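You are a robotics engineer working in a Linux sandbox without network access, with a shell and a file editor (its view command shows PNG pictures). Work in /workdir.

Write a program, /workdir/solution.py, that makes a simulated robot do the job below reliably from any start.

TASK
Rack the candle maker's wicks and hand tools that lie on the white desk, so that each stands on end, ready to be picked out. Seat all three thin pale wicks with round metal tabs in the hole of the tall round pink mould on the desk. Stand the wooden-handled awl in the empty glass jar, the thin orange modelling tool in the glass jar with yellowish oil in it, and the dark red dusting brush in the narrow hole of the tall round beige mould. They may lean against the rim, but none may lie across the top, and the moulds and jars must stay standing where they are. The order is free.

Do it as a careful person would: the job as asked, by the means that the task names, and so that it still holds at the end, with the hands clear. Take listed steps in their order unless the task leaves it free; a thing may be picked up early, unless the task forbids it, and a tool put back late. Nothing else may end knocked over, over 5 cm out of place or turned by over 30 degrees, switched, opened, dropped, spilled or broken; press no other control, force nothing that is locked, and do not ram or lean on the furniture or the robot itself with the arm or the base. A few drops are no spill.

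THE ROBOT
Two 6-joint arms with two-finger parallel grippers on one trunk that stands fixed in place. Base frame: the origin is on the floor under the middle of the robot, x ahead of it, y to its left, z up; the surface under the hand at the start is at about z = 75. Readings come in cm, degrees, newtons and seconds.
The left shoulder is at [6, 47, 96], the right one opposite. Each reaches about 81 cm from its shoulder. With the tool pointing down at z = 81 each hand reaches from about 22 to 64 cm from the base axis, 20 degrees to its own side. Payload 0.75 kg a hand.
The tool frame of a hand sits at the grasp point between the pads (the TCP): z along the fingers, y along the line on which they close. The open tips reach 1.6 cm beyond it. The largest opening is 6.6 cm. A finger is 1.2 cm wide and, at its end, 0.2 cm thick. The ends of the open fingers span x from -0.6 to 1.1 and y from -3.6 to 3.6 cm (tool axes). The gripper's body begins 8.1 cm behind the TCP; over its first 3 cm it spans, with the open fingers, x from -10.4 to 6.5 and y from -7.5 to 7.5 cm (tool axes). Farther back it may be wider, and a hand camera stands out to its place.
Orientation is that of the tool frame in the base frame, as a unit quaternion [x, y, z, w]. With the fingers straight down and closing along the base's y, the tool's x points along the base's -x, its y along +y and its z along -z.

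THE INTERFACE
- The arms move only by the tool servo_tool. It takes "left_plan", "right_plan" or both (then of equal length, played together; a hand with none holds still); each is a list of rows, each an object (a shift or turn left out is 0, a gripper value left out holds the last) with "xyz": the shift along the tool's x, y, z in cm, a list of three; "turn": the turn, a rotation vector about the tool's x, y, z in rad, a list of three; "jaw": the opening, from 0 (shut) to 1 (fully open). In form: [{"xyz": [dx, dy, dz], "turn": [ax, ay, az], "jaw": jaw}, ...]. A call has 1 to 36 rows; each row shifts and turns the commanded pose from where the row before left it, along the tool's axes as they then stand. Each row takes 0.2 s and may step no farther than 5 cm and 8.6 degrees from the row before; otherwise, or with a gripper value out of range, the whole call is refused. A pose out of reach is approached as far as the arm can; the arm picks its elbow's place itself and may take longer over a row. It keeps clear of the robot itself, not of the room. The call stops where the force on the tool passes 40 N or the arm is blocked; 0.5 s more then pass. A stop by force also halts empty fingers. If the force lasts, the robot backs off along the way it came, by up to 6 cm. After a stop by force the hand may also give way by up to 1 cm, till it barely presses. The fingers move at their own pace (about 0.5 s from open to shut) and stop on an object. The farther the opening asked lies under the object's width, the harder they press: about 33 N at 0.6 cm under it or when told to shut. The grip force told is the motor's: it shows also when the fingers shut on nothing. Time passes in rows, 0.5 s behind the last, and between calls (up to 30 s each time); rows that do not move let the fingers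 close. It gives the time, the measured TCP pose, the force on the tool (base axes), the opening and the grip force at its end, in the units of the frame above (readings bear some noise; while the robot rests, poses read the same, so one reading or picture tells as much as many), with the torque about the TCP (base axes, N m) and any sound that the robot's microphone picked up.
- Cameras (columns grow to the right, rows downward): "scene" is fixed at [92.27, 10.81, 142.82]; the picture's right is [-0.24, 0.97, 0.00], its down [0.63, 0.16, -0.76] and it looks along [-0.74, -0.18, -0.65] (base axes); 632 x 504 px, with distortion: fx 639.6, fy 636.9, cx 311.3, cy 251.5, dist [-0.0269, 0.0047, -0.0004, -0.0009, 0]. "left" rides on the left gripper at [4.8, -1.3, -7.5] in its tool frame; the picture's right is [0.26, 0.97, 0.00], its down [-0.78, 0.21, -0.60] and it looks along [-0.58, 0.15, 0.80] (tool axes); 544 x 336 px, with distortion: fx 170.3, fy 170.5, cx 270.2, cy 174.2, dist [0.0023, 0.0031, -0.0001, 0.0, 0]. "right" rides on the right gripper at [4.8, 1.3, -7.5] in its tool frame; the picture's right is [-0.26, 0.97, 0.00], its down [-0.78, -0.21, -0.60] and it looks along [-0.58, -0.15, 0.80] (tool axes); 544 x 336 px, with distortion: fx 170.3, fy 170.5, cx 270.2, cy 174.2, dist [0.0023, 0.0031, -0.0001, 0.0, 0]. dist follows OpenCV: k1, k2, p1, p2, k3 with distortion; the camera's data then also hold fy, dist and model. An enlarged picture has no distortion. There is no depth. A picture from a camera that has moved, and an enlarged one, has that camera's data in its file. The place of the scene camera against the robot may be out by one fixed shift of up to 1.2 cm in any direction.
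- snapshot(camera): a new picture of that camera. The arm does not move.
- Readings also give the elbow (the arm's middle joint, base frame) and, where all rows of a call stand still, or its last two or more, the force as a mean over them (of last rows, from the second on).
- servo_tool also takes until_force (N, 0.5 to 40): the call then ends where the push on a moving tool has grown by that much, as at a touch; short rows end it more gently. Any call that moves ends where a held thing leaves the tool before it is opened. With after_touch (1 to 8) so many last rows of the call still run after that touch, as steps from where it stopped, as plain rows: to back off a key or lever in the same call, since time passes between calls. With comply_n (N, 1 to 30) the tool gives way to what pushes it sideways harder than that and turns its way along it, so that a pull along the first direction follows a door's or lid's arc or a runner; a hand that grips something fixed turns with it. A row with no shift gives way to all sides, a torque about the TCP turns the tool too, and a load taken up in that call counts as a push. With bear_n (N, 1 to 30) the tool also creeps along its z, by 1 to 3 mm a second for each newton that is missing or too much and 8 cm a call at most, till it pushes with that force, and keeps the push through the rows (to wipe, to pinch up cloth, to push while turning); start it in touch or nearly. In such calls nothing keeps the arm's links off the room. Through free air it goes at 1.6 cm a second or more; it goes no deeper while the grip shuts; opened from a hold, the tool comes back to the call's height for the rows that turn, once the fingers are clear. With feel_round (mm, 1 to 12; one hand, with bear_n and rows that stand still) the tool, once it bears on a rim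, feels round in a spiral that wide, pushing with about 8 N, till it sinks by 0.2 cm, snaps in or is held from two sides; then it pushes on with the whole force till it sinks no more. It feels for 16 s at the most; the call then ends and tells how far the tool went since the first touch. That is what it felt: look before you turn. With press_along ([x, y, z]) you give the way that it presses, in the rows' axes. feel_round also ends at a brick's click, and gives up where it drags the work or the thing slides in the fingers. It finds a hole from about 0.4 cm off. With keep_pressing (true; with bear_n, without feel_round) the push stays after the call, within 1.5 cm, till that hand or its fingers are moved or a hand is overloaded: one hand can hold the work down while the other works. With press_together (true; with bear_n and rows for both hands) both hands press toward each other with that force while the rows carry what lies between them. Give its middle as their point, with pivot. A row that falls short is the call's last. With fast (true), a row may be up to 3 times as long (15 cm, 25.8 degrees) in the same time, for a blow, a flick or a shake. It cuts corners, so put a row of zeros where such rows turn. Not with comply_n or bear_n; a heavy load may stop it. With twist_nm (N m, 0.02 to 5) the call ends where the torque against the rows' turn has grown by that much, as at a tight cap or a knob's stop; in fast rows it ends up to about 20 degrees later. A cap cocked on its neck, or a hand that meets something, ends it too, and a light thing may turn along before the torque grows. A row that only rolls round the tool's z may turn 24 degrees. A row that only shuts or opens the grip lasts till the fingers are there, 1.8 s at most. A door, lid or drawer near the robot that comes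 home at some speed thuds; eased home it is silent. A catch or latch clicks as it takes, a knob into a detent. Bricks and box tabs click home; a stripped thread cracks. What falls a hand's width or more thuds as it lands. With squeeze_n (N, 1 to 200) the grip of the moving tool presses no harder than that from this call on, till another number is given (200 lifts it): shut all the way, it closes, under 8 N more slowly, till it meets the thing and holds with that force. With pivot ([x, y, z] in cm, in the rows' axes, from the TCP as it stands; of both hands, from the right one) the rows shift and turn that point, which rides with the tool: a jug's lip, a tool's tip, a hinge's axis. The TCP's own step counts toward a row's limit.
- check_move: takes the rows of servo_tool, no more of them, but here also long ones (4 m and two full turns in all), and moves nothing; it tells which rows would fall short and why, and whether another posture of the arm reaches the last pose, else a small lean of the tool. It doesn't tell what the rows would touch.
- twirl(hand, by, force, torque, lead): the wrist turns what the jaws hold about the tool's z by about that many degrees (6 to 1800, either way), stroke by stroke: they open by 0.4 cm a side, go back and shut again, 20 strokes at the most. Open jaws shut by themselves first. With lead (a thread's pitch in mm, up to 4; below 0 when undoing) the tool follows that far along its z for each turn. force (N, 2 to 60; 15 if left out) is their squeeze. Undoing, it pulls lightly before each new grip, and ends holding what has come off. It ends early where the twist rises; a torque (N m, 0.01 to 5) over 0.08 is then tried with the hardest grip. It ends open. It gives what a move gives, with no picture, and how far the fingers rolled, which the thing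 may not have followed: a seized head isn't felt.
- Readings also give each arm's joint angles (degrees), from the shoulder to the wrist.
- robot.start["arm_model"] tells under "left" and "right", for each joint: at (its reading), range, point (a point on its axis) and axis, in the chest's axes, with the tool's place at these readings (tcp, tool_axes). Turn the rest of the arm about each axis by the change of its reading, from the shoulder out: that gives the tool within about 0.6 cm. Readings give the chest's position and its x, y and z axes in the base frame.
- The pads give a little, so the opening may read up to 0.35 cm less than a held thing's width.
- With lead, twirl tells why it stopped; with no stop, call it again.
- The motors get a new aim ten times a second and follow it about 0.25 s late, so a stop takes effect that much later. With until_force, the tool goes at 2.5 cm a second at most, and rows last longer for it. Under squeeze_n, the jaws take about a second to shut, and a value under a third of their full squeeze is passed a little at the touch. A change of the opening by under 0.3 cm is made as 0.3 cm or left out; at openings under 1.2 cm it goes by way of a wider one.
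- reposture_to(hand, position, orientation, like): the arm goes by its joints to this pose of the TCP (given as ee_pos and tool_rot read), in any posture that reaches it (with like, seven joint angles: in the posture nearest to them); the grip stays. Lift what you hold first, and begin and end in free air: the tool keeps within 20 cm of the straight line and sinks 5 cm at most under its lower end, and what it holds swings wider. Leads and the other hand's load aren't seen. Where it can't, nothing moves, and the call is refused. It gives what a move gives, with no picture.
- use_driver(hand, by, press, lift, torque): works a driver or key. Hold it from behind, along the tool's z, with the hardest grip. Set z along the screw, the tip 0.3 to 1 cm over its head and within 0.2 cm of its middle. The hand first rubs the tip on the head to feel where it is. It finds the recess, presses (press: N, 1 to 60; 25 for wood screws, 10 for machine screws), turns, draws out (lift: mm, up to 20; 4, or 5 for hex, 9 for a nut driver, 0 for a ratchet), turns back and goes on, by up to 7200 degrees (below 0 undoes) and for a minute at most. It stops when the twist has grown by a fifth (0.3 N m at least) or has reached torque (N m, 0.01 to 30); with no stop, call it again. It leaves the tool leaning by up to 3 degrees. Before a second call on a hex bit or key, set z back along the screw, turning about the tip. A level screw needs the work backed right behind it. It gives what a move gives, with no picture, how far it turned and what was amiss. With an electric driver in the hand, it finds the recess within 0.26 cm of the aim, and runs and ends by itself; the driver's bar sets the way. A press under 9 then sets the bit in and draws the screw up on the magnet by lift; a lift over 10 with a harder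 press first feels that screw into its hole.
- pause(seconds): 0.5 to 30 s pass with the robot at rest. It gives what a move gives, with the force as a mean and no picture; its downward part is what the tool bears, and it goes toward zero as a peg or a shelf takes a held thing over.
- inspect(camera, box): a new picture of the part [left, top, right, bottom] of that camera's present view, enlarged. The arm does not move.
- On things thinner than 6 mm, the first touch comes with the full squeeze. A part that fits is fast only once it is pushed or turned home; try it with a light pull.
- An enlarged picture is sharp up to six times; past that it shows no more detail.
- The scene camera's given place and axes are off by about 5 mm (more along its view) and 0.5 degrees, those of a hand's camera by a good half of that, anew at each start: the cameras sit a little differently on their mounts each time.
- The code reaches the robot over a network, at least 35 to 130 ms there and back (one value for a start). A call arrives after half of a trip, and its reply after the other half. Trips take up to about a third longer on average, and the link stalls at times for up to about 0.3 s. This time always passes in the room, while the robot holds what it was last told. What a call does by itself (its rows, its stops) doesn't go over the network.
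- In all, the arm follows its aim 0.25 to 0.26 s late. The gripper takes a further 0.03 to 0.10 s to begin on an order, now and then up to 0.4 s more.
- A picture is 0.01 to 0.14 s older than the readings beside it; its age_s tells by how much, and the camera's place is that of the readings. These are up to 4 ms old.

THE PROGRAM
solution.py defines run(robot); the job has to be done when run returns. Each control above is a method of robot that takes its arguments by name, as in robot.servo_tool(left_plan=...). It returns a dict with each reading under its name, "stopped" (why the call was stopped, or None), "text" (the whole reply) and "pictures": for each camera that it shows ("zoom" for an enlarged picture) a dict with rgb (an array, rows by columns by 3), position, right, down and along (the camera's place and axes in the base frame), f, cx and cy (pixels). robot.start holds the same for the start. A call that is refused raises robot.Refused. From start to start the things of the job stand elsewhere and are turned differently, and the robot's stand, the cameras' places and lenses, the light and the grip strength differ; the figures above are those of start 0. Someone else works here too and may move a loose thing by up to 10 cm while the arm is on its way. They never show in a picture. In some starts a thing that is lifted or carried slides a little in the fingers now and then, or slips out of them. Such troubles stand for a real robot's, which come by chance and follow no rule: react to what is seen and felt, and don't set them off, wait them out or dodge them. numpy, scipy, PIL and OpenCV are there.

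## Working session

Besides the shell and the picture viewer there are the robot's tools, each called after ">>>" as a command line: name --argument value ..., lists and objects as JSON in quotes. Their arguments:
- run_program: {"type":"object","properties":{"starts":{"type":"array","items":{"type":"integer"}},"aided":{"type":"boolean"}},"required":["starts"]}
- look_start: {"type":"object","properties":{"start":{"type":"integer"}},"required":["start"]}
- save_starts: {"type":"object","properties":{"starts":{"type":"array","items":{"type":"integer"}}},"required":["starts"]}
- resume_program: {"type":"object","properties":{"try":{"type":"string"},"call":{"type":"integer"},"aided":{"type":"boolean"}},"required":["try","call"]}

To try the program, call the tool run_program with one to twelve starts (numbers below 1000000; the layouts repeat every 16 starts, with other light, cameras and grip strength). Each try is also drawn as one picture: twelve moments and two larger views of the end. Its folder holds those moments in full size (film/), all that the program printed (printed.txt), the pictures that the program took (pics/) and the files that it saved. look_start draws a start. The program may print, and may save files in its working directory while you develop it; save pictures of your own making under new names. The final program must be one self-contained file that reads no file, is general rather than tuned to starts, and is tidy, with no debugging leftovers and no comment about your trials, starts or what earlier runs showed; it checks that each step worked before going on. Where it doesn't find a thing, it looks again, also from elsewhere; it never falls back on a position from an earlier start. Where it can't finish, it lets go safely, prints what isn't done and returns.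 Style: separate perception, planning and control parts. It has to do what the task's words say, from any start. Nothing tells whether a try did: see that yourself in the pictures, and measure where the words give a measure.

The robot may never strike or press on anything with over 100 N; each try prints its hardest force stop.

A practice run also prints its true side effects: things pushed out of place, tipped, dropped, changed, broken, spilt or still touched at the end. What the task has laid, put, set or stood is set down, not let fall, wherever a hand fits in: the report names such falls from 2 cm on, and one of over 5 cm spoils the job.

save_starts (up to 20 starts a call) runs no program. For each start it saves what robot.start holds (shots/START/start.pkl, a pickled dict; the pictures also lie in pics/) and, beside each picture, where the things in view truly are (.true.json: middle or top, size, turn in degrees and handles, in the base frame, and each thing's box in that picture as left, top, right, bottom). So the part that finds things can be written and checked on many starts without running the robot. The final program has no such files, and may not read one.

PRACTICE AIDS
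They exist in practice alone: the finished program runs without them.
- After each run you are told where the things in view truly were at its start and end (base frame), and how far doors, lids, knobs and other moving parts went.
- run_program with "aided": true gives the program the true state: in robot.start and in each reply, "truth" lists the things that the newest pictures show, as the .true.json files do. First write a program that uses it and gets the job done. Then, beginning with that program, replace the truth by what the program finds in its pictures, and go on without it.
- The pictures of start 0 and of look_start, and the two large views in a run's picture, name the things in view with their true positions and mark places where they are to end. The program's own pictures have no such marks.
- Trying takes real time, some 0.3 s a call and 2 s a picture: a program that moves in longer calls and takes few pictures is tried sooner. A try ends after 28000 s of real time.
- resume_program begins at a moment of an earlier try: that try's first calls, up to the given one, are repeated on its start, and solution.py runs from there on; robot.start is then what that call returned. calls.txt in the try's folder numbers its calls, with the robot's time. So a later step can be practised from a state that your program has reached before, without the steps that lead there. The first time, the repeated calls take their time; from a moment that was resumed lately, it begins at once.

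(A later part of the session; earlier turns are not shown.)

```bash
cd /workdir && cat src/3_planning.py src/4_control.py
```

```text
# ======================================================================================
# Planning
# ======================================================================================

FINGERS_DOWN = np.diag([-1.0, 1.0, -1.0])
FULL_OPENING = 6.6
FINGERTIP = np.array([0.25, 0.0, 1.6])            # middle of the fingers' ends, tool axes
STAND_FRONT, STAND_TOP = 17.6, 83.3               # the board that carries the arms
TURRET, TURRET_RADIUS = (6.0, 47.0, 100.0), 11.0  # top of the left arm's base; the right one is opposite
CLUTTER_FRONT, CLUTTER_TOP = 60.0, 86.0           # the back of the desk, where other things stand
HOVER = 7.5                                       # over a grasp, for the first close look
LIFT = 11.0                                       # over a grasp, before the rod is turned
GATE, ENTRY = 2.8, 0.8                            # of a rod's foot over the mouth, for a rough and a fine aim
SAG = 1.5                                         # of a rising arm under its commanded way
BACK_OFF = 6.0                                    # from a rod that was let go


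class Kinematics:
    """Closed-form kinematics of one arm, with the measures from the robot's own arm model.

    The joints are waist, shoulder, elbow, forearm roll, wrist pitch and wrist roll, with their
    signs turned so that both arms share the formulas."""

    MOVING = [0, 1, 3, 4, 5, 6]
    TOOL = np.array([[0.0, 0, 1], [0, 1, 0], [-1, 0, 0]])

    def __init__(self, start, hand):
        model = start["arm_model"][hand]
        point, axis = np.array(model["point"]), np.array(model["axis"])
        upper, fore, tool = point[3] - point[1], point[5] - point[3], model["tcp"] - point[5]
        self.hand = hand
        self.snags = []         # postures in which a step went wrong; plans shun them
        self.shoulder = point[1] + start["chest position"]
        self.upper, self.fore, self.tool = (np.linalg.norm(v) for v in (upper, fore, tool))
        self.crook = np.arccos(upper[2] / self.upper) * np.sign(upper @ fore - upper[2] * fore[2])
        self.crook -= model["at"][1] * DEG
        self.signs = np.sign([axis[0] @ UP, 1, 1, axis[4] @ fore, 1, axis[6] @ tool])
        self.low, self.high = np.array(model["range"])[self.MOVING].T * DEG
        pose, camera = read_pose(start, hand), start["pictures"][hand]
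        self.camera = (camera["position"] - pose.pos) @ pose.rot
        self.gaze = unit(camera["along"] - 0.33 * np.asarray(camera["down"])) @ pose.rot     # past the fingers

    def from_reading(self, degrees):
        return np.array(degrees)[self.MOVING] * DEG * self.signs

    def to_reading(self, joints):
        return np.insert(joints * self.signs / DEG, 2, 0.0).tolist()

    def elbow(self, joints):
        return self.shoulder + self.upper * heading(joints[..., 0], np.pi / 2 - self.crook - joints[..., 1])

    def forward(self, joints):
        waist, shoulder, elbow, roll, pitch, twist = joints.T
        fore = turn(UP, waist) @ turn(EY, shoulder + elbow - np.pi / 2)
        hand = fore @ turn(EX, roll) @ turn(EY, pitch) @ turn(EX, twist)
        return Pose(self.elbow(joints) + self.fore * fore[..., 0] + self.tool * hand[..., 0], hand @ self.TOOL)

    def inverse(self, pose, bend):
        """Joints for poses, with the wrist pitched to the side that bend (+1 or -1) gives."""
        x, y, z = (pose.pos - self.tool * pose.rot[..., 2] - self.shoulder).T
        waist, out = np.arctan2(y, x), np.hypot(x, y)
        span = np.hypot(out, z)
        cosine = (self.upper ** 2 + span ** 2 - self.fore ** 2) / (2 * self.upper * span)
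        upper = np.arctan2(out, z) - np.arccos(np.clip(cosine, -1, 1))
        fore = np.arctan2(self.upper * np.cos(upper) - z, out - self.upper * np.sin(upper))
        wrist = np.swapaxes(turn(UP, waist) @ turn(EY, fore), -1, -2) @ pose.rot @ self.TOOL.T
        return np.stack([waist, upper - self.crook, fore + np.pi / 2 - upper + self.crook,
                         np.arctan2(bend * wrist[..., 1, 0], -bend * wrist[..., 2, 0]),
                         bend * np.arccos(np.clip(wrist[..., 0, 0], -1, 1)),
                         np.arctan2(bend * wrist[..., 0, 1], bend * wrist[..., 0, 2])], -1)

    def slack(self, joints):
        """Degrees left to the nearest joint limit, to a stretched arm or to a straight wrist."""
        to_limit = np.minimum(joints - self.low, self.high - joints).min(-1)
        to_stretch = joints[..., 2] - self.crook - 20 * DEG
        to_straight = np.abs(joints[..., 4]) - 6 * DEG
        return np.minimum.reduce([to_limit, to_stretch, to_straight]) / DEG

    def hull(self, opening):
        """Points that outline the hand, in tool axes."""
        def box(*spans):
            grid = combinations(*(np.linspace(a, b, int(np.ceil((b - a) / 2.6)) + 1) for a, b in spans))
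            return grid.T[np.any([(g == a) | (g == b) for g, (a, b) in zip(grid, spans)], 0)]

        parts = [box((-1.7, 3.0), (-7.5, 7.5), (-9.7, -7.6)),
                 box((-3.2, 2.0), (-2.5, 2.5), (-22.0, -9.7)),
                 box((-10.4, -5.3), (-2.5, 2.5), (-13.5, -9.3)),
                 box(*((c - 1.2, c + 1.2) for c in self.camera + [0.4, 0, 0]))]
        for z in (1.6, 0.9, 0.2, -0.6, -1.6, -3.0, -4.5, -6.5):
            back, front, thick = (np.interp(z, (-6.5, -4.5, 1.6), sizes)
                                  for sizes in ((-1.9, -2.2, -0.2), (2.3, 2.8, 0.7), (2.4, 2.3, 0.2)))
            outer = opening / 2 + thick
            parts.append(combinations((back, (back + front) / 2, front), (-outer, 0, outer), (z,)).T)
        return np.vstack(parts)

    def body(self, pose, joints, opening):
        """Balls (middles, radii) round hand and forearm; they grow with what the readings may be off."""
        hull = self.hull(opening)
        hand = pose.pos[..., None, :] + hull @ np.swapaxes(pose.rot, -1, -2)
        wrist = (pose.pos - self.tool * pose.rot[..., 2])[..., None, :]
        share = np.linspace(0.1, 1, 8)[:, None]
        forearm = wrist + share * (self.elbow(joints)[..., None, :] - wrist)
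        doubt = np.minimum(0.3 + 0.06 * np.linalg.norm(hull, axis=1), 1.2)
        return np.concatenate([hand, forearm], -2), np.r_[doubt, np.full(len(share), 4.0)]


def clearance(balls, desk, skip=None, touching=False):
    """Least distance of the balls from the robot's stand, the desk and all on it but the rod skip.

    With touching, the fingers (the smallest balls) may come down to the desk."""
    points, radii = balls
    x, y, z = np.moveaxis(points, -1, 0)

    def corner(a, b):
        return np.hypot(np.maximum(a, 0), np.maximum(b, 0)) + np.minimum(np.maximum(a, b), 0)

    gaps = [np.where(touching & (radii < 0.6), np.inf, z - DESK_Z),
            corner(x - STAND_FRONT, z - STAND_TOP), corner(CLUTTER_FRONT - x, z - CLUTTER_TOP) + 0.5,
            corner(np.hypot(x - TURRET[0], np.abs(y) - TURRET[1]) - TURRET_RADIUS, z - TURRET[2])]
    for holder in desk.holders.values():
        aside = np.linalg.norm(points[..., :2] - holder.mouth[:2], axis=-1)
        gaps.append(corner(aside - holder.kind.radius, z - holder.mouth[2]))
    for rod in desk.lying + desk.standing():
        if rod is not skip:
            gaps.append(segment_distance(points, rod.foot, rod.head) - rod.kind.thickness / 2)
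    return (np.minimum.reduce(gaps) - radii).min(-1)


def shortfall(value, wanted, scale):
    """A cost that is 0 from the wanted value up and 1 at scale under it."""
    return (np.maximum(wanted - value, 0) / scale) ** 2


def stations_cost(kin, stations, bend, openings, desk, **contact):
    """Cost of going straight through batches of poses, infinite where the arm can't, and the joints
    at the first of them."""
    joints = np.array([kin.inverse(pose, bend) for pose in stations])
    slack = kin.slack(joints).min(0)
    swing = np.abs(np.diff(joints, axis=0)).max((0, 2), initial=0.0)
    able = (slack > 4) & (swing < 70 * DEG)
    room = np.full(len(slack), -np.inf)
    if able.any():
        room[able] = np.min([clearance(kin.body(pose.pick(able), q[able], opening), desk, **contact)
                             for pose, q, opening in zip(stations, joints, openings)], 0)
    cost = shortfall(slack, 18, 10) + shortfall(room, 0.8, 0.5) + shortfall(room, 2.5, 3) + 0.5 * swing ** 2
    for snag in kin.snags:
        cost += 3 * np.exp(-np.sum((joints[0] - snag) ** 2, -1) / 0.5)
    return np.where(room > -0.3, cost, np.inf), joints[0]


def sight_gap(balls, eye, target):
    """How far the balls stay from the line of sight."""
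    return (segment_distance(balls[0], target, eye) - balls[1]).min(-1)


def hidden_share(balls, eye, mouth):
    """How much of a holder's mouth and of the space over it the balls hide from the eye."""
    spots = mouth + np.r_[2.8 * heading(np.arange(0, 360, 72) * DEG), np.outer((0, 1.5, 3.5), UP)]
    return np.mean([ramp(sight_gap(balls, eye, spot), 1.6, 0.3) for spot in spots], 0)


class Grasp(NamedTuple):
    cost: float
    hand: str
    rod: Rod
    style: np.ndarray       # grip distance, side of the hand toward the foot, slant, roll
    pose: Pose
    joints: np.ndarray      # hovering over it


class Seating(NamedTuple):
    cost: float
    axis: np.ndarray        # of the rod
    joints: np.ndarray      # at the gate
    gate: np.ndarray        # three places of the rod's foot, from the holder's mouth
    entry: np.ndarray
    seat: np.ndarray
    away: np.ndarray        # the hand's way out


def grasp_pose(rod, style):
    """The pose with the open fingers round the lying rod and down on the desk."""
    grip, side, slant, roll = style
    along = unit(level(rod.axis))
    square = np.c_[-along, np.cross(UP, along), -UP] @ turn(UP, (1 - side) * np.pi / 2)
    rot = turn(along, roll * DEG) @ turn(np.cross(UP, along), slant * DEG) @ square
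    tip_height = 0.45 * np.abs(rot[..., 2, 0]) + (rod.kind.opening / 2 + 0.2) * np.abs(rot[..., 2, 1])
    point = rod.at(grip)
    beyond = (DESK_Z + tip_height - point[..., 2]) / rot[..., 2, 2]
    return Pose(point + beyond[..., None] * rot[..., 2] - rot @ FINGERTIP, rot)


def grasp_options(kin, rod, original, desk):
    """The ways for one hand to take the rod, the cheapest first."""
    kind = rod.kind
    slants = (-10, 0, 5, 10, 20) if kind.tab else (-10, 0, 10, 18, 25, 32)
    styles = combinations(kind.grips, (1, -1), slants, (0, -5, 5, -10, 10, -16, 16))
    poses = grasp_pose(rod, styles)
    stations = [poses.shifted(height * UP) for height in (HOVER, 5, 2.5, 0, LIFT)]
    openings = [FULL_OPENING] + [kind.opening] * 4
    cost, joints = stations_cost(kin, stations, 1, openings, desk, skip=original, touching=True)
    grip, _, slant, roll = styles
    meeting = (kind.opening / 2 + 0.2) * np.sin((np.abs(roll) + 4) * DEG)       # height at which the tips shut
    cost += 0.25 * np.abs(grip - kind.grips[0]) + ((slant - kind.slant) / 20) ** 2 + (roll / 15) ** 2
    cost += 4 * (meeting / (rod.at(grip)[:, 2] - DESK_Z)) ** 4
    return [Grasp(cost[i], kin.hand, rod, styles[:, i], poses.pick(i), joints[i])
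            for i in np.argsort(cost) if np.isfinite(cost[i])]


def plan_seating(kin, held, desk, eye, step=15):
    """The best way to stand the held rod (in tool axes) in its holder, in sight of the eye."""
    kind, holder = held.kind, desk.holders[held.kind.holder]
    spin, way, bend = combinations(np.arange(0, 360, step) * DEG, np.arange(0, 360, 2 * step) * DEG, (1, -1))
    axis = heading(way, (90 - kind.lean) * DEG)
    rot = turn_between(UP, axis) @ turn(UP, spin) @ turn_between(held.axis, UP)
    seat = kind.seat * heading(way) + (holder.kind.floor - holder.kind.height) * UP
    mates = desk.mates(kind)
    back = unit(-level(rot[..., 2]))
    entry = max(kind.seat, 0) * heading(way) + ENTRY * UP
    gate = level(entry) + GATE * UP + (2.0 if mates else 0.0) * unit(heading(way) + 0.5 * back)
    away = unit(back + 0.35 * UP)
    seated = Pose(holder.mouth + seat - rot @ held.foot, rot)
    above = seated.shifted(entry - seat)
    stations = [seated.shifted(gate - seat), above, seated, seated.shifted(BACK_OFF * away)]
    cost, joints = stations_cost(kin, stations, bend, [kind.release] * 4, desk)
    able = np.isfinite(cost)
    if not able.any():
        return None
    cost[able] += 5 * hidden_share(kin.body(above.pick(able), joints[able], 0.0), eye, holder.mouth)
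    if kind.count > 1:      # they go round the hole, so that the last place is left on the hand's side
        sides = [unit(level(mate.foot)) for mate in mates] + [back] * (len(mates) < kind.count - 1)
        cost += sum(2 * (np.sum(heading(way) * side, -1) - np.cos(2 * np.pi / kind.count)) ** 2 for side in sides)
    else:
        cost += 0.3 * (1 - heading(way) @ EX) + shortfall(np.arccos(axis @ unit(eye - holder.mouth)) / DEG, 42, 15)
    track = np.r_[np.linspace(gate, entry, 5), np.linspace(entry, seat, 5)]
    for mate in mates:
        cost += shortfall(segment_distance(track, mate.foot, mate.head), kind.tab + 0.5, 0.25).mean(0)
    best = np.argmin(cost)
    return Seating(cost[best], axis[best], joints[best], gate[best], entry[best], seat[best], away[best])


def plan_grasp(kins, rod, desk, eye):
    """The grasp that serves best both to take the rod and to stand it in its holder."""
    best = None
    for kin, way in itertools.product(kins, [rod, rod.reversed()] if rod.kind.reversible else [rod]):
        tried = set()
        for grasp in grasp_options(kin, way, rod, desk):
            hold = tuple(grasp.style[1:3])
            if hold in tried or (best and grasp.cost >= best.cost):
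                continue
            tried.add(hold)
            seating = plan_seating(kin, way.in_tool(grasp.pose), desk, eye, step=30)
            if seating:
                cost = grasp.cost + seating.cost + 0.1 * np.abs(seating.joints - grasp.joints).sum()
                if not best or cost < best.cost:
                    best = grasp._replace(cost=cost)
    return best


def plan_viewpoint(kin, target, desk, other, eyes, axis=UP, steepness=36):
    """Joints from which the hand's camera sees the target and the space over it past the other
    arm's balls, from another side of the axis than the eyes that already look, and out of their way."""
    toward = np.arctan2(*(kin.shoulder - target)[1::-1])
    azimuth, elevation, distance, roll, bend = combinations(
        toward + np.arange(-90, 91, 15) * DEG, (steepness + np.array([-9, 0, 9, 20])) * DEG, (27, 33, 40),
        np.array([0, 180]) * DEG, (1, -1))
    outward = heading(azimuth, elevation)
    rot = (turn(outward, roll) @ turn(UP, azimuth + np.pi) @ turn(EY, elevation) @ kin.TOOL
           @ turn_between(kin.gaze, UP))
    camera = target + 2.5 * UP + distance[:, None] * outward
    poses = Pose(camera - rot @ kin.camera, rot)
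    cost, joints = stations_cost(kin, [poses], bend, [FULL_OPENING], desk)
    cost += 0.03 * distance + ((elevation - steepness * DEG) / (25 * DEG)) ** 2 + 0.1 * np.abs(joints[:, 3:]).sum(1)
    for eye in eyes:
        cost += 6 * (outward @ unit(eye - target)) ** 4
        cost += 2 * (unit(np.cross(axis, outward)) @ unit(np.cross(axis, eye - target))) ** 4
    for i in np.flatnonzero(np.isfinite(cost)):
        balls = kin.body(poses.pick(i), joints[i], FULL_OPENING)
        apart = balls_apart(balls, other)
        cost[i] += shortfall(apart, 8, 2) + shortfall(clearance(balls, desk), 4, 2) if apart > 3 else np.inf
        cost[i] += 8 * hidden_share((other[0], other[1] + 0.8), camera[i], target)
        cost[i] += sum(8 * hidden_share(balls, eye, target) for eye in eyes[:1])
        for rod in desk.standing():
            if np.linalg.norm(level(rod.foot - target)) > 4:
                stem = rod.at(np.linspace(0, rod.kind.length, 12))
                cost[i] += shortfall(sight_gap((stem, 0.5), camera[i], target), 3, 2.5)
    return joints[np.argmin(cost)] if np.isfinite(cost).any() else None


def plan_rest(kin, eye):
    """Joints with which the arm hides the least of the desk from the eye and is out of the other's way."""
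    side = np.sign(kin.shoulder[1])
    pos = combinations((8, 16, 24, 32, 40), side * np.array([24, 32, 42, 52, 60]), (102, 110)).T
    poses = Pose(pos, np.tile(FINGERS_DOWN, (len(pos), 1, 1)))
    cost, joints = stations_cost(kin, [poses], 1, [FULL_OPENING], Desk())
    cost += shortfall(np.linalg.norm(level(pos - kin.shoulder), axis=1), 22, 1)
    cost += 0.02 * np.linalg.norm(pos - [24, side * 32, 102], axis=1)
    spots = combinations(np.arange(22, 60, 4), np.arange(-46, 42, 4), (DESK_Z + 2,)).T[:, None]
    for i in np.flatnonzero(cost < 10):
        cost[i] += 0.2 * np.sum(sight_gap(kin.body(poses.pick(i), joints[i], FULL_OPENING), eye, spots) < 1.5)
    return joints[np.argmin(cost)]


def balls_apart(a, b):
    gaps = np.linalg.norm(a[0][..., ::2, None, :] - b[0][::2], axis=-1)
    return (gaps - a[1][::2, None] - b[1][::2]).min()


def plan_transit(kin, start, goal, opening, desk, other, held=None):
    """Joints along a free way between two postures. The wrist turns evenly while the tool goes
    straight over the desk, in an arch no higher than it needs."""
    ends = kin.forward(np.array([start, goal])).pos
    best, best_room = None, -np.inf
    for rise, pull in ((0, 0), (4, 0), (8, 0), (13, 0), (8, 8), (19, 0), (13, 14)):
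        steps = max(np.abs(goal - start).max() / (5 * DEG), (np.linalg.norm(ends[1] - ends[0]) + 3 * rise) / 2.5)
        share = np.linspace(0, 1, int(steps) + 3)[:, None]
        bulge = rise * UP + pull * unit(level(kin.shoulder - ends.mean(0)))
        done = share * share * (3 - 2 * share) if rise else share
        track = ends[0] + done * (ends[1] - ends[0]) + np.sin(np.pi * share) * bulge
        joints = start + done * (goal - start)
        for _ in range(8):
            pos = kin.forward(joints).pos
            slope = np.stack([(kin.forward(joints + 1e-4 * e).pos - pos) / 1e-4 for e in np.eye(6)[:3]], -1)
            across = np.swapaxes(slope, 1, 2)
            change = np.linalg.solve(across @ slope + 20 * np.eye(3), across @ (track - pos)[..., None])
            joints[:, :3] += np.clip(change[..., 0], -0.2, 0.2)
            joints[:, 2] = np.clip(joints[:, 2], kin.crook + 20 * DEG, kin.high[2] - 5 * DEG)
        poses = kin.forward(joints)
        points, radii = kin.body(poses, joints, opening)
        if held:
            stem = held.at(np.linspace(0, held.kind.length, 8))
            points = np.concatenate([points, poses.pos[:, None] + stem @ np.swapaxes(poses.rot, 1, 2)], 1)
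            radii = np.r_[radii, np.full(len(stem), 1.0)]
        room = clearance((points - SAG * UP, radii), desk)
        wanted = np.minimum(2.5, np.minimum(room[0] + 15 * share, room[-1] + 15 * (1 - share)) - 0.3)[:, 0]
        spare = min((room - wanted).min(), balls_apart((points[::2], radii), other) - 3)
        if spare > best_room:
            best, best_room = joints, spare
        if spare >= 0:
            break
    return best



# ======================================================================================
# Control
# ======================================================================================

MAX_ROWS = 36


def read_pose(reply, hand):
    return Pose(np.array(reply[f"{hand}_ee_pos"], float), Rotation.from_quat(reply[f"{hand}_tool_rot"]).as_matrix())


def turn_vector(a, b):
    """The rotation vector from the axes a to b, in the axes a."""
    return Rotation.from_matrix(np.swapaxes(a, -1, -2) @ b).as_rotvec()


class Arm:
    """Moves one arm. Rows build on the commanded pose, which the soft joints trail, so that pose
    is kept beside the measured one."""

    def __init__(self, robot, hand):
        self.robot, self.hand = robot, hand
        self.kin = Kinematics(robot.start, hand)
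        self.reply = robot.start
        self.command = self.pose

    @property
    def pose(self):
        return read_pose(self.reply, self.hand)

    @property
    def joints(self):
        return self.kin.from_reading(self.reply[f"{self.hand}_joint angles"])

    @property
    def gap(self):
        return self.reply[f"{self.hand}_finger_gap"]

    @property
    def holding(self):
        """Whether something keeps the shut jaws apart."""
        return self.gap > 0.03

    @property
    def push(self):
        return self.reply[f"{self.hand}_ft_force"][2]

    @property
    def eye(self):
        return self.pose.pos + self.pose.rot @ self.kin.camera

    def body(self):
        return self.kin.body(self.pose, self.joints, self.gap)

    def _call(self, control, **arguments):
        try:
            self.reply = control(**arguments)
        except self.robot.Refused as refusal:
            raise Setback(str(refusal)) from refusal
        if self.reply["stopped"]:
            self.command = self.pose
            raise Setback(self.reply["stopped"])

    def _plan(self, poses):
        rows = [{"xyz": ((b.pos - a.pos) @ a.rot).tolist(), "turn": turn_vector(a.rot, b.rot).tolist()}
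                for a, b in zip([self.command] + poses, poses)]
        return {f"{self.hand}_plan": rows}

    def follow(self, poses):
        """Commands the poses one after the other, a row each."""
        for first in range(0, len(poses), MAX_ROWS):
            part = poses[first:first + MAX_ROWS]
            self._call(self.robot.servo_tool, **self._plan(part))
            self.command, pose = part[-1], self.pose
            if (np.linalg.norm(pose.pos - self.command.pos) > 5.5
                    or np.linalg.norm(turn_vector(pose.rot, self.command.rot)) > 12 * DEG):
                self.reposture(self.joints)
                raise Setback(f"the {self.hand} arm fell short of its aim")

    def shift(self, by, rot=None, step=2.0):
        """Moves the commanded pose along a straight line, and turns it to rot."""
        start = self.command
        twist = turn_vector(start.rot, start.rot if rot is None else rot)
        rows = int(max(np.linalg.norm(by) / step, np.linalg.norm(twist) / (6 * DEG))) + 1
        self.follow([Pose(start.pos + share * by, start.rot @ turn(twist, share))
                     for share in np.arange(1, rows + 1) / rows])

    def move(self, pose, step=2.0):
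        self.shift(pose.pos - self.command.pos, pose.rot, step)

    def settle(self, target, point=np.zeros(3), within=0.12, tries=3):
        """Brings a point of the tool to the target by its readings, making up for friction and sag."""
        for _ in range(tries):
            error = target - self.pose.pos - self.pose.rot @ point
            if np.linalg.norm(error * [1, 1, 0.5]) < within:
                return
            self.shift(error, step=1.0)

    def travel(self, joints):
        """Follows a way given in joint angles, in rows of a gentle pace."""
        poses = self.kin.forward(joints)
        effort = np.max([np.linalg.norm(np.diff(poses.pos, axis=0), axis=1) / 3.5,
                         np.linalg.norm(turn_vector(poses.rot[:-1], poses.rot[1:]), axis=1) / (7.5 * DEG),
                         np.abs(np.diff(joints, axis=0)).max(1) / (9 * DEG)], 0)
        spent = np.r_[0, np.cumsum(effort + 1e-6)]
        marks = np.linspace(0, spent[-1], int(spent[-1]) + 2)[1:]
        poses = self.kin.forward(np.array([np.interp(marks, spent, column) for column in joints.T]).T)
        poses = [poses.pick(i) for i in range(len(marks))]
        outline = poses[::-(len(poses) // MAX_ROWS + 1)][::-1]
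        if f"{self.hand} hand would fall short" in self.robot.check_move(**self._plan(outline)):
            raise Setback(f"the {self.hand} arm can't go that way")
        self.follow(poses)
        if np.abs(self.joints - joints[-1]).max() > 45 * DEG:
            self.reposture(joints[-1])

    def reposture(self, joints):
        pose = self.kin.forward(joints)
        self._call(self.robot.reposture_to, hand=self.hand, position=pose.pos.tolist(),
                   orientation=Rotation.from_matrix(pose.rot).as_quat().tolist(), like=self.kin.to_reading(joints))
        self.command = pose

    def commanded_joints(self):
        return min((self.kin.inverse(self.command, bend) for bend in (1, -1)),
                   key=lambda joints: np.abs(joints - self.joints).sum())

    def set_jaws(self, opening, wait=0):
        self._call(self.robot.servo_tool, **{f"{self.hand}_plan": [{"jaw": opening / FULL_OPENING}] + [{}] * wait})

    def feel_down(self, target, beyond, point=np.zeros(3), step=0.25):
        """Lowers a point of the tool in steps over the target, at most so far beyond it. Tells
        whether it met something on the way; the hand then rests on that without pressing."""
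        def place():
            return self.pose.pos + self.pose.rot @ point

        def lead():
            return self.command.pos - self.pose.pos

        stalls, free_lead = 0, lead()
        while place()[2] > target[2] - beyond + step / 2:
            before, push = place(), self.push
            self.shift(0.5 * level(target - before) - step * UP)
            headway = (before[2] - place()[2]) / step
            stalls = stalls + 1 if headway < 0.25 else 0
            pressing = self.push > (10 if stalls > 1 else max(push + 6, 12) if headway < 0.7 else 22)
            if pressing or lead()[2] < min(free_lead[2], 0) - 1.6:
                self.shift(free_lead - lead() + 0.15 * UP)
                return True
            if headway > 0.8:
                free_lead = lead()
        return False
```

```bash
cd /workdir && cat src/5_job.py; cat dev/debug.py
```

```text
# ======================================================================================
# The job
# ======================================================================================

ROUNDS, SEATING_TRIES = 22, 5
FAIR_COST = 8.0             # a rod whose grasp costs more waits for the others
LOOKOUTS = ((36, 36), (50, 22), (34, 12), (46, -2))     # for the left hand; the right one's are opposite


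class Job:
    """Surveys the desk, racks one rod, checks it, and begins again."""

    def __init__(self, robot):
        self.arms = {hand: Arm(robot, hand) for hand in HANDS}
        self.eyes = Eyes(robot)
        self.desk = Desk()
        self.rests = {hand: plan_rest(arm.kin, self.eyes.scene.place) for hand, arm in self.arms.items()}
        self.held = None        # the rod that is being carried, in its hand's tool axes
        self.misses = 0         # picks that have failed in a row

    # Getting about

    def other(self, arm):
        return next(each for each in self.arms.values() if each is not arm)

    def go_to(self, arm, joints, held=None):
        start = arm.commanded_joints()
        if np.abs(start - joints).max() > 0.5 * DEG:
            arm.travel(plan_transit(arm.kin, start, joints, arm.gap, self.desk, self.other(arm).body(), held))

    def rest(self, *arms, held=None):
        """Parks the arms; one that is hindered first draws up and toward its place."""
        for arm in arms:
            goal = self.rests[arm.hand]
            for attempt in range(3):
                with contextlib.suppress(Setback):
                    if attempt:
                        arm.shift(4 * UP + 4 * unit(level(arm.kin.forward(goal).pos - arm.pose.pos)))
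                    self.go_to(arm, goal, held)
                    break

    @staticmethod
    @contextlib.contextmanager
    def trying(arm, joints):
        """Marks the posture as one to shun if the step fails."""
        try:
            yield
        except Setback as setback:
            if not isinstance(setback, Surprise):
                arm.kin.snags.append(joints)
            raise

    def watch(self, arm, target, eyes=(), **options):
        """Points the hand's camera at the target."""
        joints = plan_viewpoint(arm.kin, target, self.desk, self.other(arm).body(), eyes, **options)
        if joints is None:
            raise Setback(f"the {arm.hand} hand finds no place to look from")
        with self.trying(arm, joints):
            arm.set_jaws(FULL_OPENING)
            self.go_to(arm, joints)

    def anchor(self, by):
        """Shifts all that is known, and the scene camera with it, to agree with the working hand."""
        self.desk.shift(by)
        self.eyes.scene.place = self.eyes.scene.place + by

    # Finding things

    def take_in(self, camera):
        """Adds what the camera shows to what has been seen in this survey, lined up by the holders."""
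        plan = self.eyes.plan(camera)
        holders = find_holders(plan, self.desk)
        offsets = [self.desk.holders[kind].mouth - holders[kind].mouth for kind in filter(self.sees, holders)]
        off = np.median([each for each in offsets if np.linalg.norm(each) < 6] or [np.zeros(3)], 0)
        self.desk.holders.update({kind: holders[kind].shifted(off) for kind in holders if not self.sees(kind)})
        rods = find_rods(plan.but(place=plan.place + off), self.desk)
        self.desk.lying = clearest(self.desk.lying + rods, self.desk, 3.5) if self.desk.lying else rods

    def check_neighbours(self, arm):
        """Makes sure that the holders round the hand haven't been moved, as far as the scene camera sees them."""
        eye = self.eyes.scene.place
        for holder in self.desk.holders.values():
            near = holder.score and np.linalg.norm(level(holder.mouth - arm.pose.pos)) < 22
            if (near and all(sight_gap(each.body(), eye, holder.at(3)) > 6 for each in self.arms.values())
                    and not self.eyes.holder("scene", holder, [holder.mouth])):
                raise Surprise(f"the {holder.kind.name} is not where it was seen")

    def sees(self, holder_kind):
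        return holder_kind in self.desk.holders and self.desk.holders[holder_kind].score > 0

    def survey(self, arms):
        """Looks at the desk anew: with the scene camera, and then, for as long as the caller asks
        for more, with the arms' cameras from over each part of it."""
        self.desk.lying = []
        for holder in self.desk.holders.values():
            holder.score = 0.0
        self.take_in("scene")
        if len(self.desk.holders) == len(HOLDER_KINDS):
            yield
        for arm in arms:
            for x, y in LOOKOUTS:
                with contextlib.suppress(Setback):
                    self.watch(arm, np.array([x, y if arm.hand == "left" else -y, DESK_Z]), steepness=69)
                    self.take_in(arm.hand)
            self.rest(arm)
        yield

    def next_grasp(self):
        """The grasp for the next rod, or None, and whether a kind that was due went without one."""
        kins, best, passed_over = [arm.kin for arm in self.arms.values()], None, False
        for kind in self.desk.wanted():
            rods = [rod for rod in self.desk.lying if rod.kind is kind and self.sees(kind.holder)]
            grasp = None
            for grasp in filter(None, (plan_grasp(kins, rod, self.desk, self.eyes.scene.place) for rod in rods)):
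                if grasp.cost < FAIR_COST:
                    return grasp, passed_over
                if not best or grasp.cost < best.cost:
                    best = grasp
            passed_over |= not grasp
        return best, passed_over

    def choose(self):
        """The grasp for the next rod, or None. If a rod is amiss, or after several misses, every
        camera has its say first."""
        grasp = None
        for _ in self.survey(self.arms.values()):
            grasp, passed_over = self.next_grasp()
            if not passed_over and self.misses < 3:
                break
        return grasp

    def recount(self, kind, most, arm, in_place=False):
        """Looks how many of the kind, so many at most, stand in its holder: from more sides, if they
        are fewer than expected. The arm's camera helps; it may be in place already."""
        holder, known = self.desk.holders[kind.holder], self.desk.mates(kind)
        top = holder.at(kind.length - 1) + 0.25 * kind.length * np.array([EX, -EX, EY, -EY])
        views, eyes = [], []
        for look in range(5):
            if look > in_place:
                self.watch(arm, holder.mouth, eyes, steepness=48)
            view = self.eyes.holder(arm.hand if look else "scene", holder, top)
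            if look or view:
                eyes.append(arm.eye if look else view.place)
            views += [view] if view else []
            if len(views) > 1:
                found = find_standing(views, kind, holder, known, most)
                if len(found) >= len(known) or look == 4:
                    self.desk.racked = [rod for rod in self.desk.racked if rod.kind is not kind]
                    self.desk.racked += [rod.shifted(-holder.mouth) for rod in found]
                    return

    # Picking up and putting back

    def hover(self, arm, grasp):
        """Brings the open hand over the rod, and gives the rod as the hand's camera shows it."""
        rod = grasp.rod
        self.go_to(arm, grasp.joints)
        arm.set_jaws(FULL_OPENING)
        for _ in range(3):
            before, rod = rod, self.eyes.lying(arm.hand, rod, 4.0)
            if not rod:
                self.desk.blanks.append(before.middle)
                break
            off = level(rod.middle - before.middle)
            self.anchor(off)
            if np.linalg.norm(off) > 2.0 + 0.5 * self.misses:
                break
            arm.move(grasp_pose(rod, grasp.style).shifted(HOVER * UP))
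            if np.linalg.norm(off) < 1.0:
                if self.misses < 2:
                    self.check_neighbours(arm)
                return rod
        raise (Setback if self.misses > 1 else Surprise)(f"the {grasp.rod.kind.name} is not where it was seen")

    def pick(self, arm, grasp):
        """Pinches the rod. Gives the pose in which it was taken."""
        rod = self.hover(arm, grasp)
        kind, pose = rod.kind, grasp_pose(rod, grasp.style)
        arm.set_jaws(kind.opening)
        try:
            arm.move(pose.shifted(2.2 * UP))
            arm.settle(pose.pos + 2.0 * UP, within=0.25, tries=1)
            near = self.eyes.lying(arm.hand, rod, 1.2)
            if not near:
                raise Setback(f"the {kind.name} is not seen under the fingers")
            along = unit(level(rod.axis))       # from so near, its ends may be out of sight
            rod = near.shifted(along * (along @ (rod.middle - near.middle)))
            pose = grasp_pose(rod, grasp.style)
            arm.shift(pose.pos + 0.9 * UP - arm.pose.pos, step=0.6)
            if not arm.feel_down(pose.pos, 1.8):
                raise Setback("the fingers did not meet the desk")
            taken = arm.pose
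            held = rod.shifted((taken.pos[2] - pose.pos[2]) * UP).in_tool(taken)
            arm.set_jaws(0.0, wait=1)
            if not arm.holding:
                raise Setback(f"the jaws missed the {kind.name}")
        except Setback:
            with contextlib.suppress(Setback):
                arm.set_jaws(kind.opening)
            arm.shift(HOVER * UP)
            raise
        self.held = Rod(kind, held.foot * [1, 0, 1], unit(held.axis * [1, 0, 1]))
        self.desk.lying.remove(min(self.desk.lying, key=lambda lying: np.linalg.norm(lying.middle - rod.middle)))
        return taken

    def put_back(self, arm, taken):
        """Lays the held rod down where it was taken."""
        over = arm.kin.inverse(taken.shifted(LIFT * UP), 1)
        try:
            self.go_to(arm, over, self.held)
        except Setback:
            arm.reposture(over)
        with contextlib.suppress(Setback):      # if it meets something early, it rests on that
            arm.move(taken.shifted(2.0 * UP))
            arm.feel_down(taken.pos + 0.2 * UP, 0.0)
        arm.set_jaws(self.held.kind.opening, wait=1)
        self.held = None
        arm.shift(HOVER * UP)

    # Standing it in its holder

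    def measure(self, arm, wary, rough):
        """Finds the held rod against its holder, from as many sides as it takes. If wary, it breaks
        off when the scene camera loses sight of the holder, which may have been moved."""
        kind, helper = self.held.kind, self.other(arm)
        if not arm.holding:
            raise Surprise(f"the {kind.name} has left the fingers")
        holder, expected = self.desk.holders[kind.holder], self.held.in_base(arm.pose)
        by_tab = kind.tab and not rough
        rod, sightings, eyes = expected, [], []
        for look in range(4):
            if look > (0 if rough else 1):
                self.watch(helper, holder.mouth, eyes, axis=expected.axis)
            points = [rod.foot] if by_tab else [rod.foot, rod.at(kind.body[1] - 2)]
            view = self.eyes.holder(helper.hand if look else "scene", holder, points)
            if wary and not look and not view:
                raise Setback(f"the {holder.kind.name} is no longer seen in its place")
            if by_tab:
                sighting = view and sight_tab(view, rod)
            else:
                sighting = view and sight_rod(view.without(self.desk.standing()), rod,
                                              3.0 if rough else 1.2, 0.05 if look else 0.01)
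            if look or sighting:
                eyes.append(helper.eye if look else view.place)
            if not sighting:
                continue
            for others in [sightings] + [[each] for each in sightings]:     # a wrong one may be left out
                fused, doubt = fuse([*others, sighting], expected)
                if others and doubt < (1.0 if rough else kind.play):
                    off = level(expected.at(kind.grips[0]) - fused.at(kind.grips[0]))
                    self.anchor(off)
                    self.held = fused.shifted(off).in_tool(arm.pose)
                    return
                rod = fused if np.isfinite(doubt) else rod
            sightings.append(sighting)
        raise Setback(f"the {kind.name} can't be made out over the {holder.kind.name}")

    def present(self, arm, plan, foot):
        """Brings the held rod upright as planned, with its foot at that place from the holder's mouth."""
        target = self.desk.holders[self.held.kind.holder].mouth + foot
        pose = arm.pose
        change = turn_between(pose.rot @ self.held.axis, plan.axis)
        arm.shift(target - change @ pose.rot @ self.held.foot - pose.pos, change @ arm.command.rot, step=0.7)
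        arm.settle(target, self.held.foot)

    def seat(self, arm, wary):
        """Stands the held rod in its holder and lets go."""
        kind = self.held.kind
        holder = self.desk.holders[kind.holder]
        plan = plan_seating(arm.kin, self.held, self.desk, self.eyes.scene.place)
        if not plan:
            raise Setback(f"the {arm.hand} hand finds no way to the {holder.kind.name}")

        def foot():
            return self.held.in_base(arm.pose).foot - holder.mouth

        with self.trying(arm, plan.joints):
            self.go_to(arm, plan.joints, self.held)
            if wary:
                self.check_neighbours(arm)
            self.measure(arm, wary, rough=True)
            if self.held.in_base(arm.pose).axis @ plan.axis < np.cos(10 * DEG):
                raise Surprise(f"the {kind.name} has turned in the fingers")
            self.present(arm, plan, plan.gate)
            try:
                for _ in range(3):
                    self.present(arm, plan, plan.entry)
                    self.measure(arm, wary, rough=False)
                    if np.linalg.norm(level(foot() - plan.entry)) < 0.25 * holder.kind.hole:
                        break
                else:
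                    raise Setback(f"the {kind.name} does not come to rest over the hole")
                arm.settle(holder.mouth + plan.entry, self.held.foot)
                arm.feel_down(holder.mouth + plan.seat, 0.0, self.held.foot, step=0.5)
                if foot()[2] > plan.seat[2] + 1.3:
                    raise Setback(f"the {kind.name} caught on its way in")
            except Setback:
                arm.shift((plan.gate[2] - foot()[2]) * UP, step=1.0)
                raise
        self.desk.racked.append(self.held.in_base(arm.pose).shifted(-holder.mouth))
        self.held = None
        arm.set_jaws(kind.release, wait=2)
        arm.shift(BACK_OFF * plan.away, step=1.0)

    def rack(self, grasp):
        """Takes a rod to its holder. If it won't go in, it is laid down again."""
        arm, kind = self.arms[grasp.hand], grasp.rod.kind
        helper, racked = self.other(arm), len(self.desk.mates(kind))
        self.misses += 1
        with self.trying(arm, grasp.joints):
            taken = self.pick(arm, grasp)
        self.misses, wary = 0, True
        for attempt in range(SEATING_TRIES + 2):
            try:
                if not attempt:
                    arm.shift(LIFT * UP + max(30 - taken.pos[0], 0) * EX)
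                else:
                    self.rest(helper)
                    self.rest(arm, held=self.held)
                    before = self.desk.holders[kind.holder].mouth
                    any(self.sees(kind.holder) for _ in self.survey([helper]))
                    wary = np.linalg.norm(self.desk.holders[kind.holder].mouth - before) > 0.5
                if attempt < SEATING_TRIES and self.sees(kind.holder):
                    self.seat(arm, wary)
                else:
                    arm.kin.snags.append(grasp.joints)
                    self.put_back(arm, taken)
            except Setback as setback:
                print(f"Trying again: {setback}")
                self.held = self.held if arm.holding else None
            if not self.held:
                break
        self.rest(arm)
        self.recount(kind, racked + 1, helper, in_place=len(self.desk.mates(kind)) > racked)

    # The whole

    def confirm(self):
        """Looks anew at all that stands in the holders."""
        for _ in self.survey(self.arms.values()):
            if all(map(self.sees, HOLDER_KINDS)):
                break
        for kind in ROD_KINDS:
            if kind.holder in self.desk.holders:
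                arm = self.arms["left" if self.desk.holders[kind.holder].mouth[1] > 0 else "right"]
                self.recount(kind, kind.count - sum(rod.kind is kind for rod in self.desk.lying), arm)
                self.rest(arm)

    def run(self):
        confirmed = False
        for _ in range(ROUNDS):
            self.rest(*self.arms.values())
            try:
                grasp = self.desk.wanted() and self.choose()
                if grasp:
                    confirmed = False
                    self.rack(grasp)
                elif confirmed:
                    break
                else:
                    self.confirm()
                    confirmed = True
            except Setback as setback:
                print(f"Trying again: {setback}")
        self.rest(*self.arms.values())
        for kind in self.desk.wanted():
            print(f"Not done: {self.desk.missing(kind)} {kind.name} not seen standing in the {kind.holder.name}.")
        if not self.desk.wanted():
            print("All wicks and tools stand in their holders.")


def run(robot):
    Job(robot).run()

# ---- development wrapper
import pickle,traceback,time as _time
np.set_printoptions(precision=2,suppress=True,linewidth=200)
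NAMES={'tabbed wick':WICK,'wooden awl':AWL,'orange modelling tool':MODELLING_TOOL,'dusting brush':BRUSH}
class Rec:
    def __init__(s,robot): s.r=robot;s.start=robot.start;s.Refused=robot.Refused;s.aided='truth' in robot.start;s.n=0;s.c=0;s.t=0;s.log=[];s.fits=[]
    def __getattr__(s,name):
        def call(**k):
            s.c+=1;r=getattr(s.r,name)(**k)
            if 'time_s' in r: s.t=r['time_s']
            if r.get('pictures'): s.n+=1
            if name=='reposture_to': L('REPOSTURE')
            if name=='check_move' and any('fall short' in a for a in r): L('CHECK',r['text'][:400])
            return r
        return call
R=None
def L(*a): print('%4.0f c%d'%(R.t,R.c),*a,flush=True)
def draw_rod(im,v,r,c=(0,0,255)):
    s=np.linspace(0,r.kind.length,40);side=unit(np.cross(r.axis,r.foot-v.place));Q=r.kind.radius(s)[:,None]+(0.15 if r.kind.tab else 0)
    P=v.project(np.r_[r.at(s)+Q*side,(r.at(s)-Q*side)[::-1]]);cv2.polylines(im,[np.int32(P*16)],True,c,1,cv2.LINE_AA,4)
    P=v.project(arc(r.foot[None],side[None],np.cross(side,r.axis)[None],r.kind.tab or .1,np.arange(0,360,20))[0]);cv2.polylines(im,[np.int32(P*16)],True,(0,200,0),1,cv2.LINE_AA,4)
def draw_holder(im,v,h,c=(0,0,255)):
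    for r,z in((h.kind.hole,0),(h.kind.radius,0),(h.kind.radius,h.kind.height)):
        for p in v.project(h.mouth-z*UP+r*heading(np.arange(0,360,10)*DEG)): cv2.circle(im,tuple(np.int32(p*16)),12,c,-1,cv2.LINE_AA,4)
def plain(x): return ('rod',x.kind.name,x.foot,x.axis) if isinstance(x,Rod) else ('holder',x.kind.name,x.mouth) if isinstance(x,Holder) else [plain(y) for y in x] if isinstance(x,(list,tuple)) else x
def save(tag,v,rods=(),holders=(),text='',args=()):
    im=np.ascontiguousarray(np.clip(v.rgb,0,255).astype(np.uint8))
    for r in rods: draw_rod(im,v,r)
    for h in holders: draw_holder(im,v,h)
    cv2.putText(im,'c%d %s %s'%(R.c,tag,text),(4,22),0,0.7,(255,0,0),2)
    R.log.append(dict(tag=tag,c=R.c,n=getattr(v,'n',R.n),place=v.place,matrix=v.matrix,tint=v.tint,args=plain(args),jpg=cv2.imencode('.jpg',im[...,::-1],[1,80])[1]))
def wrap(owner,name):
    def deco(f):
        g=globals()[name] if owner is None else getattr(owner,name)
        h=lambda *a,**k:f(g,*a,**k)
        globals().__setitem__(name,h) if owner is None else setattr(owner,name,h)
    return deco
def truth(kind,near):
    T=R.snapshot(camera='scene')['truth']
    nm={PINK_MOULD:'tall pink tulip mould',BEIGE_MOULD:'tall rosebud mould'}.get(kind.holder,'empty candle jar')
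    h=min([np.array(o['centre']) for o in T if o['name']==nm],key=lambda c:np.linalg.norm(c-near),default=near);h=np.r_[h[:2],75+kind.holder.height]
    return h,[(np.array(o['centre'])-h,o['tilt'],o['foot_top_z'][0]) for o in T if NAMES.get(o['name']) is kind and o['centre'][2]>77]
@wrap(Eyes,'_part')
def _(g,*a): v=g(*a);v.n=R.n;return v
@wrap(Eyes,'look')
def _(g,*a): R.v=g(*a);return R.v
@wrap(Eyes,'plan')
def _(g,*a): n=R.n;R.v=g(*a);R.v.n=(n+1,R.n);return R.v
@wrap(None,'fit_lying')
def _(g,*a): R.fit=g(*a);return R.fit
@wrap(None,'best_fit')
def _(g,*a,**k): f=g(*a,**k);R.fits=R.fits[-1:]+[f];return f
@wrap(Eyes,'lying')
def _(g,s,hand,rod,reach):
    try: return g(s,hand,rod,reach)
    finally: f=R.fit;save('close',R.v,[f],text='%.2f'%f.score,args=(rod,reach));L('  close %.2f'%f.score,(f.middle-rod.middle)[:2],'%.1f'%np.degrees(np.cross(rod.axis,f.axis)[2]))
@wrap(None,'sight_holder')
def _(g,v,h,reach,step):
    f=g(v,h,reach,step);R.seen=f
    if len(reach)==3: save('wide',pin(v,f,h),[],[h],'%.2f'%f.score,(h,))
    return f
@wrap(Eyes,'holder')
def _(g,s,cam,h,pts):
    p=g(s,cam,h,pts);f=R.seen;d=unit(f.mouth-R.v.place)
    R.pin='%s %.2f %.1f r%.0f'%(cam[0],f.score,np.linalg.norm(np.cross(d,f.mouth-h.mouth)),np.degrees(f.axis@unit(np.cross(d,UP))));R.h=h
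    save('pin' if p else 'nopin',pin(R.v,f,h),[],[h],R.pin,(h,cam))
    if not p: L('  NOPIN',R.pin)
    elif len(pts)==1 and pts[0] is h.mouth: L('    nb',h.kind.name,R.pin)
    return p
@wrap(None,'sight_tab')
def _(g,v,rod):
    x=g(v,rod);f=R.fits[-1];save('tab',v,[f],[R.h],'%.2f pin %s'%(f.score,R.pin),(rod,));L('    tab %.2f'%f.score,f.foot-rod.foot,'pin',R.pin);return x
@wrap(None,'fit_held')
def _(g,v,rod,reach):
    f=g(v,rod,reach);save('held',v,[f],[R.h],'%.2f pin %s'%(f.score,R.pin),(rod,reach));L('    held %.2f'%f.score,f.foot-rod.foot,'pin',R.pin);return f
@wrap(None,'fuse')
def _(g,*a): R.fused=g(*a);return R.fused
@wrap(None,'find_standing')
def _(g,views,kind,h,most,cap):
    F=g(views,kind,h,most,cap)
    for v in views: save('stand',v,F,[h],' '.join('%.2f'%f.score for f in F),(h,most))
    L('  standing %d/%d views %d'%(len(F),len(most),len(views)),*['%.2f %s t%.0f'%(f.score,(f.at(kind.length/2)-h.mouth).round(1),np.degrees(np.arccos(f.axis[2]))) for f in F])
    if R.aided: L('      true',*['%s t%s f%s'%t for t in truth(kind,h.mouth)[1]])
    return F
@wrap(Job,'measure')
def _(g,s,arm,wary,rough):
    g(s,arm,wary,rough);k=s.held.kind;h=s.desk.holders[k.holder];rod=s.held.in_base(arm.pose);o=''
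    if R.aided:
        m,T=truth(k,h.mouth);c=rod.at(k.length/2)-h.mouth
        if T: t=min(T,key=lambda t:np.linalg.norm(t[0]-c));o='ERR %s true tilt %s anchor %s'%(c-t[0],t[1] if k.tab else '',(h.mouth-m)[:2].round(1))
    L('  measured','rough' if rough else 'fine',rod.foot-h.mouth,'doubt %.2f mis %.1f tilt %.1f'%(R.fused[1],R.fused[0].score,np.degrees(np.arccos(rod.axis[2]))),o)
@wrap(Job,'take_in')
def _(g,s,cam):
    g(s,cam);d=s.desk;save('plan',R.v,d.lying+d.standing(),d.holders.values(),cam)
    L('survey',cam,*['%s %.2f %s'%(k.name[0],h.score,h.mouth[:2].round(1)) for k,h in d.holders.items()],'|',*['%s %.2f %s'%(r.kind.name[0],r.score,r.middle[:2].round()) for r in d.lying])
@wrap(Job,'rack')
def _(g,s,x): L('RACK',x.rod.kind.name,x.rod.middle,'%.1f'%x.cost,x.hand,x.style,(x.joints/DEG).round());g(s,x)
@wrap(None,'plan_seating')
def _(g,*a,**k):
    p=g(*a,**k)
    if p and not k: L('  seating %.1f'%p.cost,(p.joints/DEG).round(),p.seat,'away',p.away)
    return p
@wrap(None,'plan_transit')
def _(g,kin,start,goal,opening,desk,other,held=None):
    J=g(kin,start,goal,opening,desk,other,held);P=kin.forward(J);b=kin.body(P,J,opening);room=clearance(b,desk);ap=balls_apart(b,other);hr=9
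    if held:
        stem=held.at(np.linspace(0,held.kind.length,8));hr=clearance((P.pos[:,None]+stem@np.swapaxes(P.rot,1,2),np.full(8,0.6)),desk).min()
    if room.min()<0.5 or ap<2 or hr<0.8: L('  TIGHT',kin.hand,'%.1f %.1f %.1f apart %.1f held %.1f'%(room[0],room.min(),room[-1],ap,hr))
    return J
@wrap(Arm,'feel_down')
def _(g,s,target,beyond,point=np.zeros(3),step=0.25):
    m=g(s,target,beyond,point,step);L('  feel',m,s.pose.pos+s.pose.rot@point-target);return m
@wrap(Arm,'set_jaws')
def _(g,s,o,wait=0):
    b=s.gap;g(s,o,wait)
    if wait: L('  jaws',b,'->',s.gap)
def run(robot):
    global R
    R=Rec(robot);t=_time.process_time()
    with open('out.txt','w') as f, contextlib.redirect_stdout(f):
        try: Job(R).run()
        except Exception: print('CRASH',traceback.format_exc())
        L('end; cpu %.0f'%(_time.process_time()-t))
    pickle.dump(R.log,open('log.pkl','wb'))
    print(''.join(l[:110] for l in open('out.txt') if l[0].isalpha())[-700:])
```

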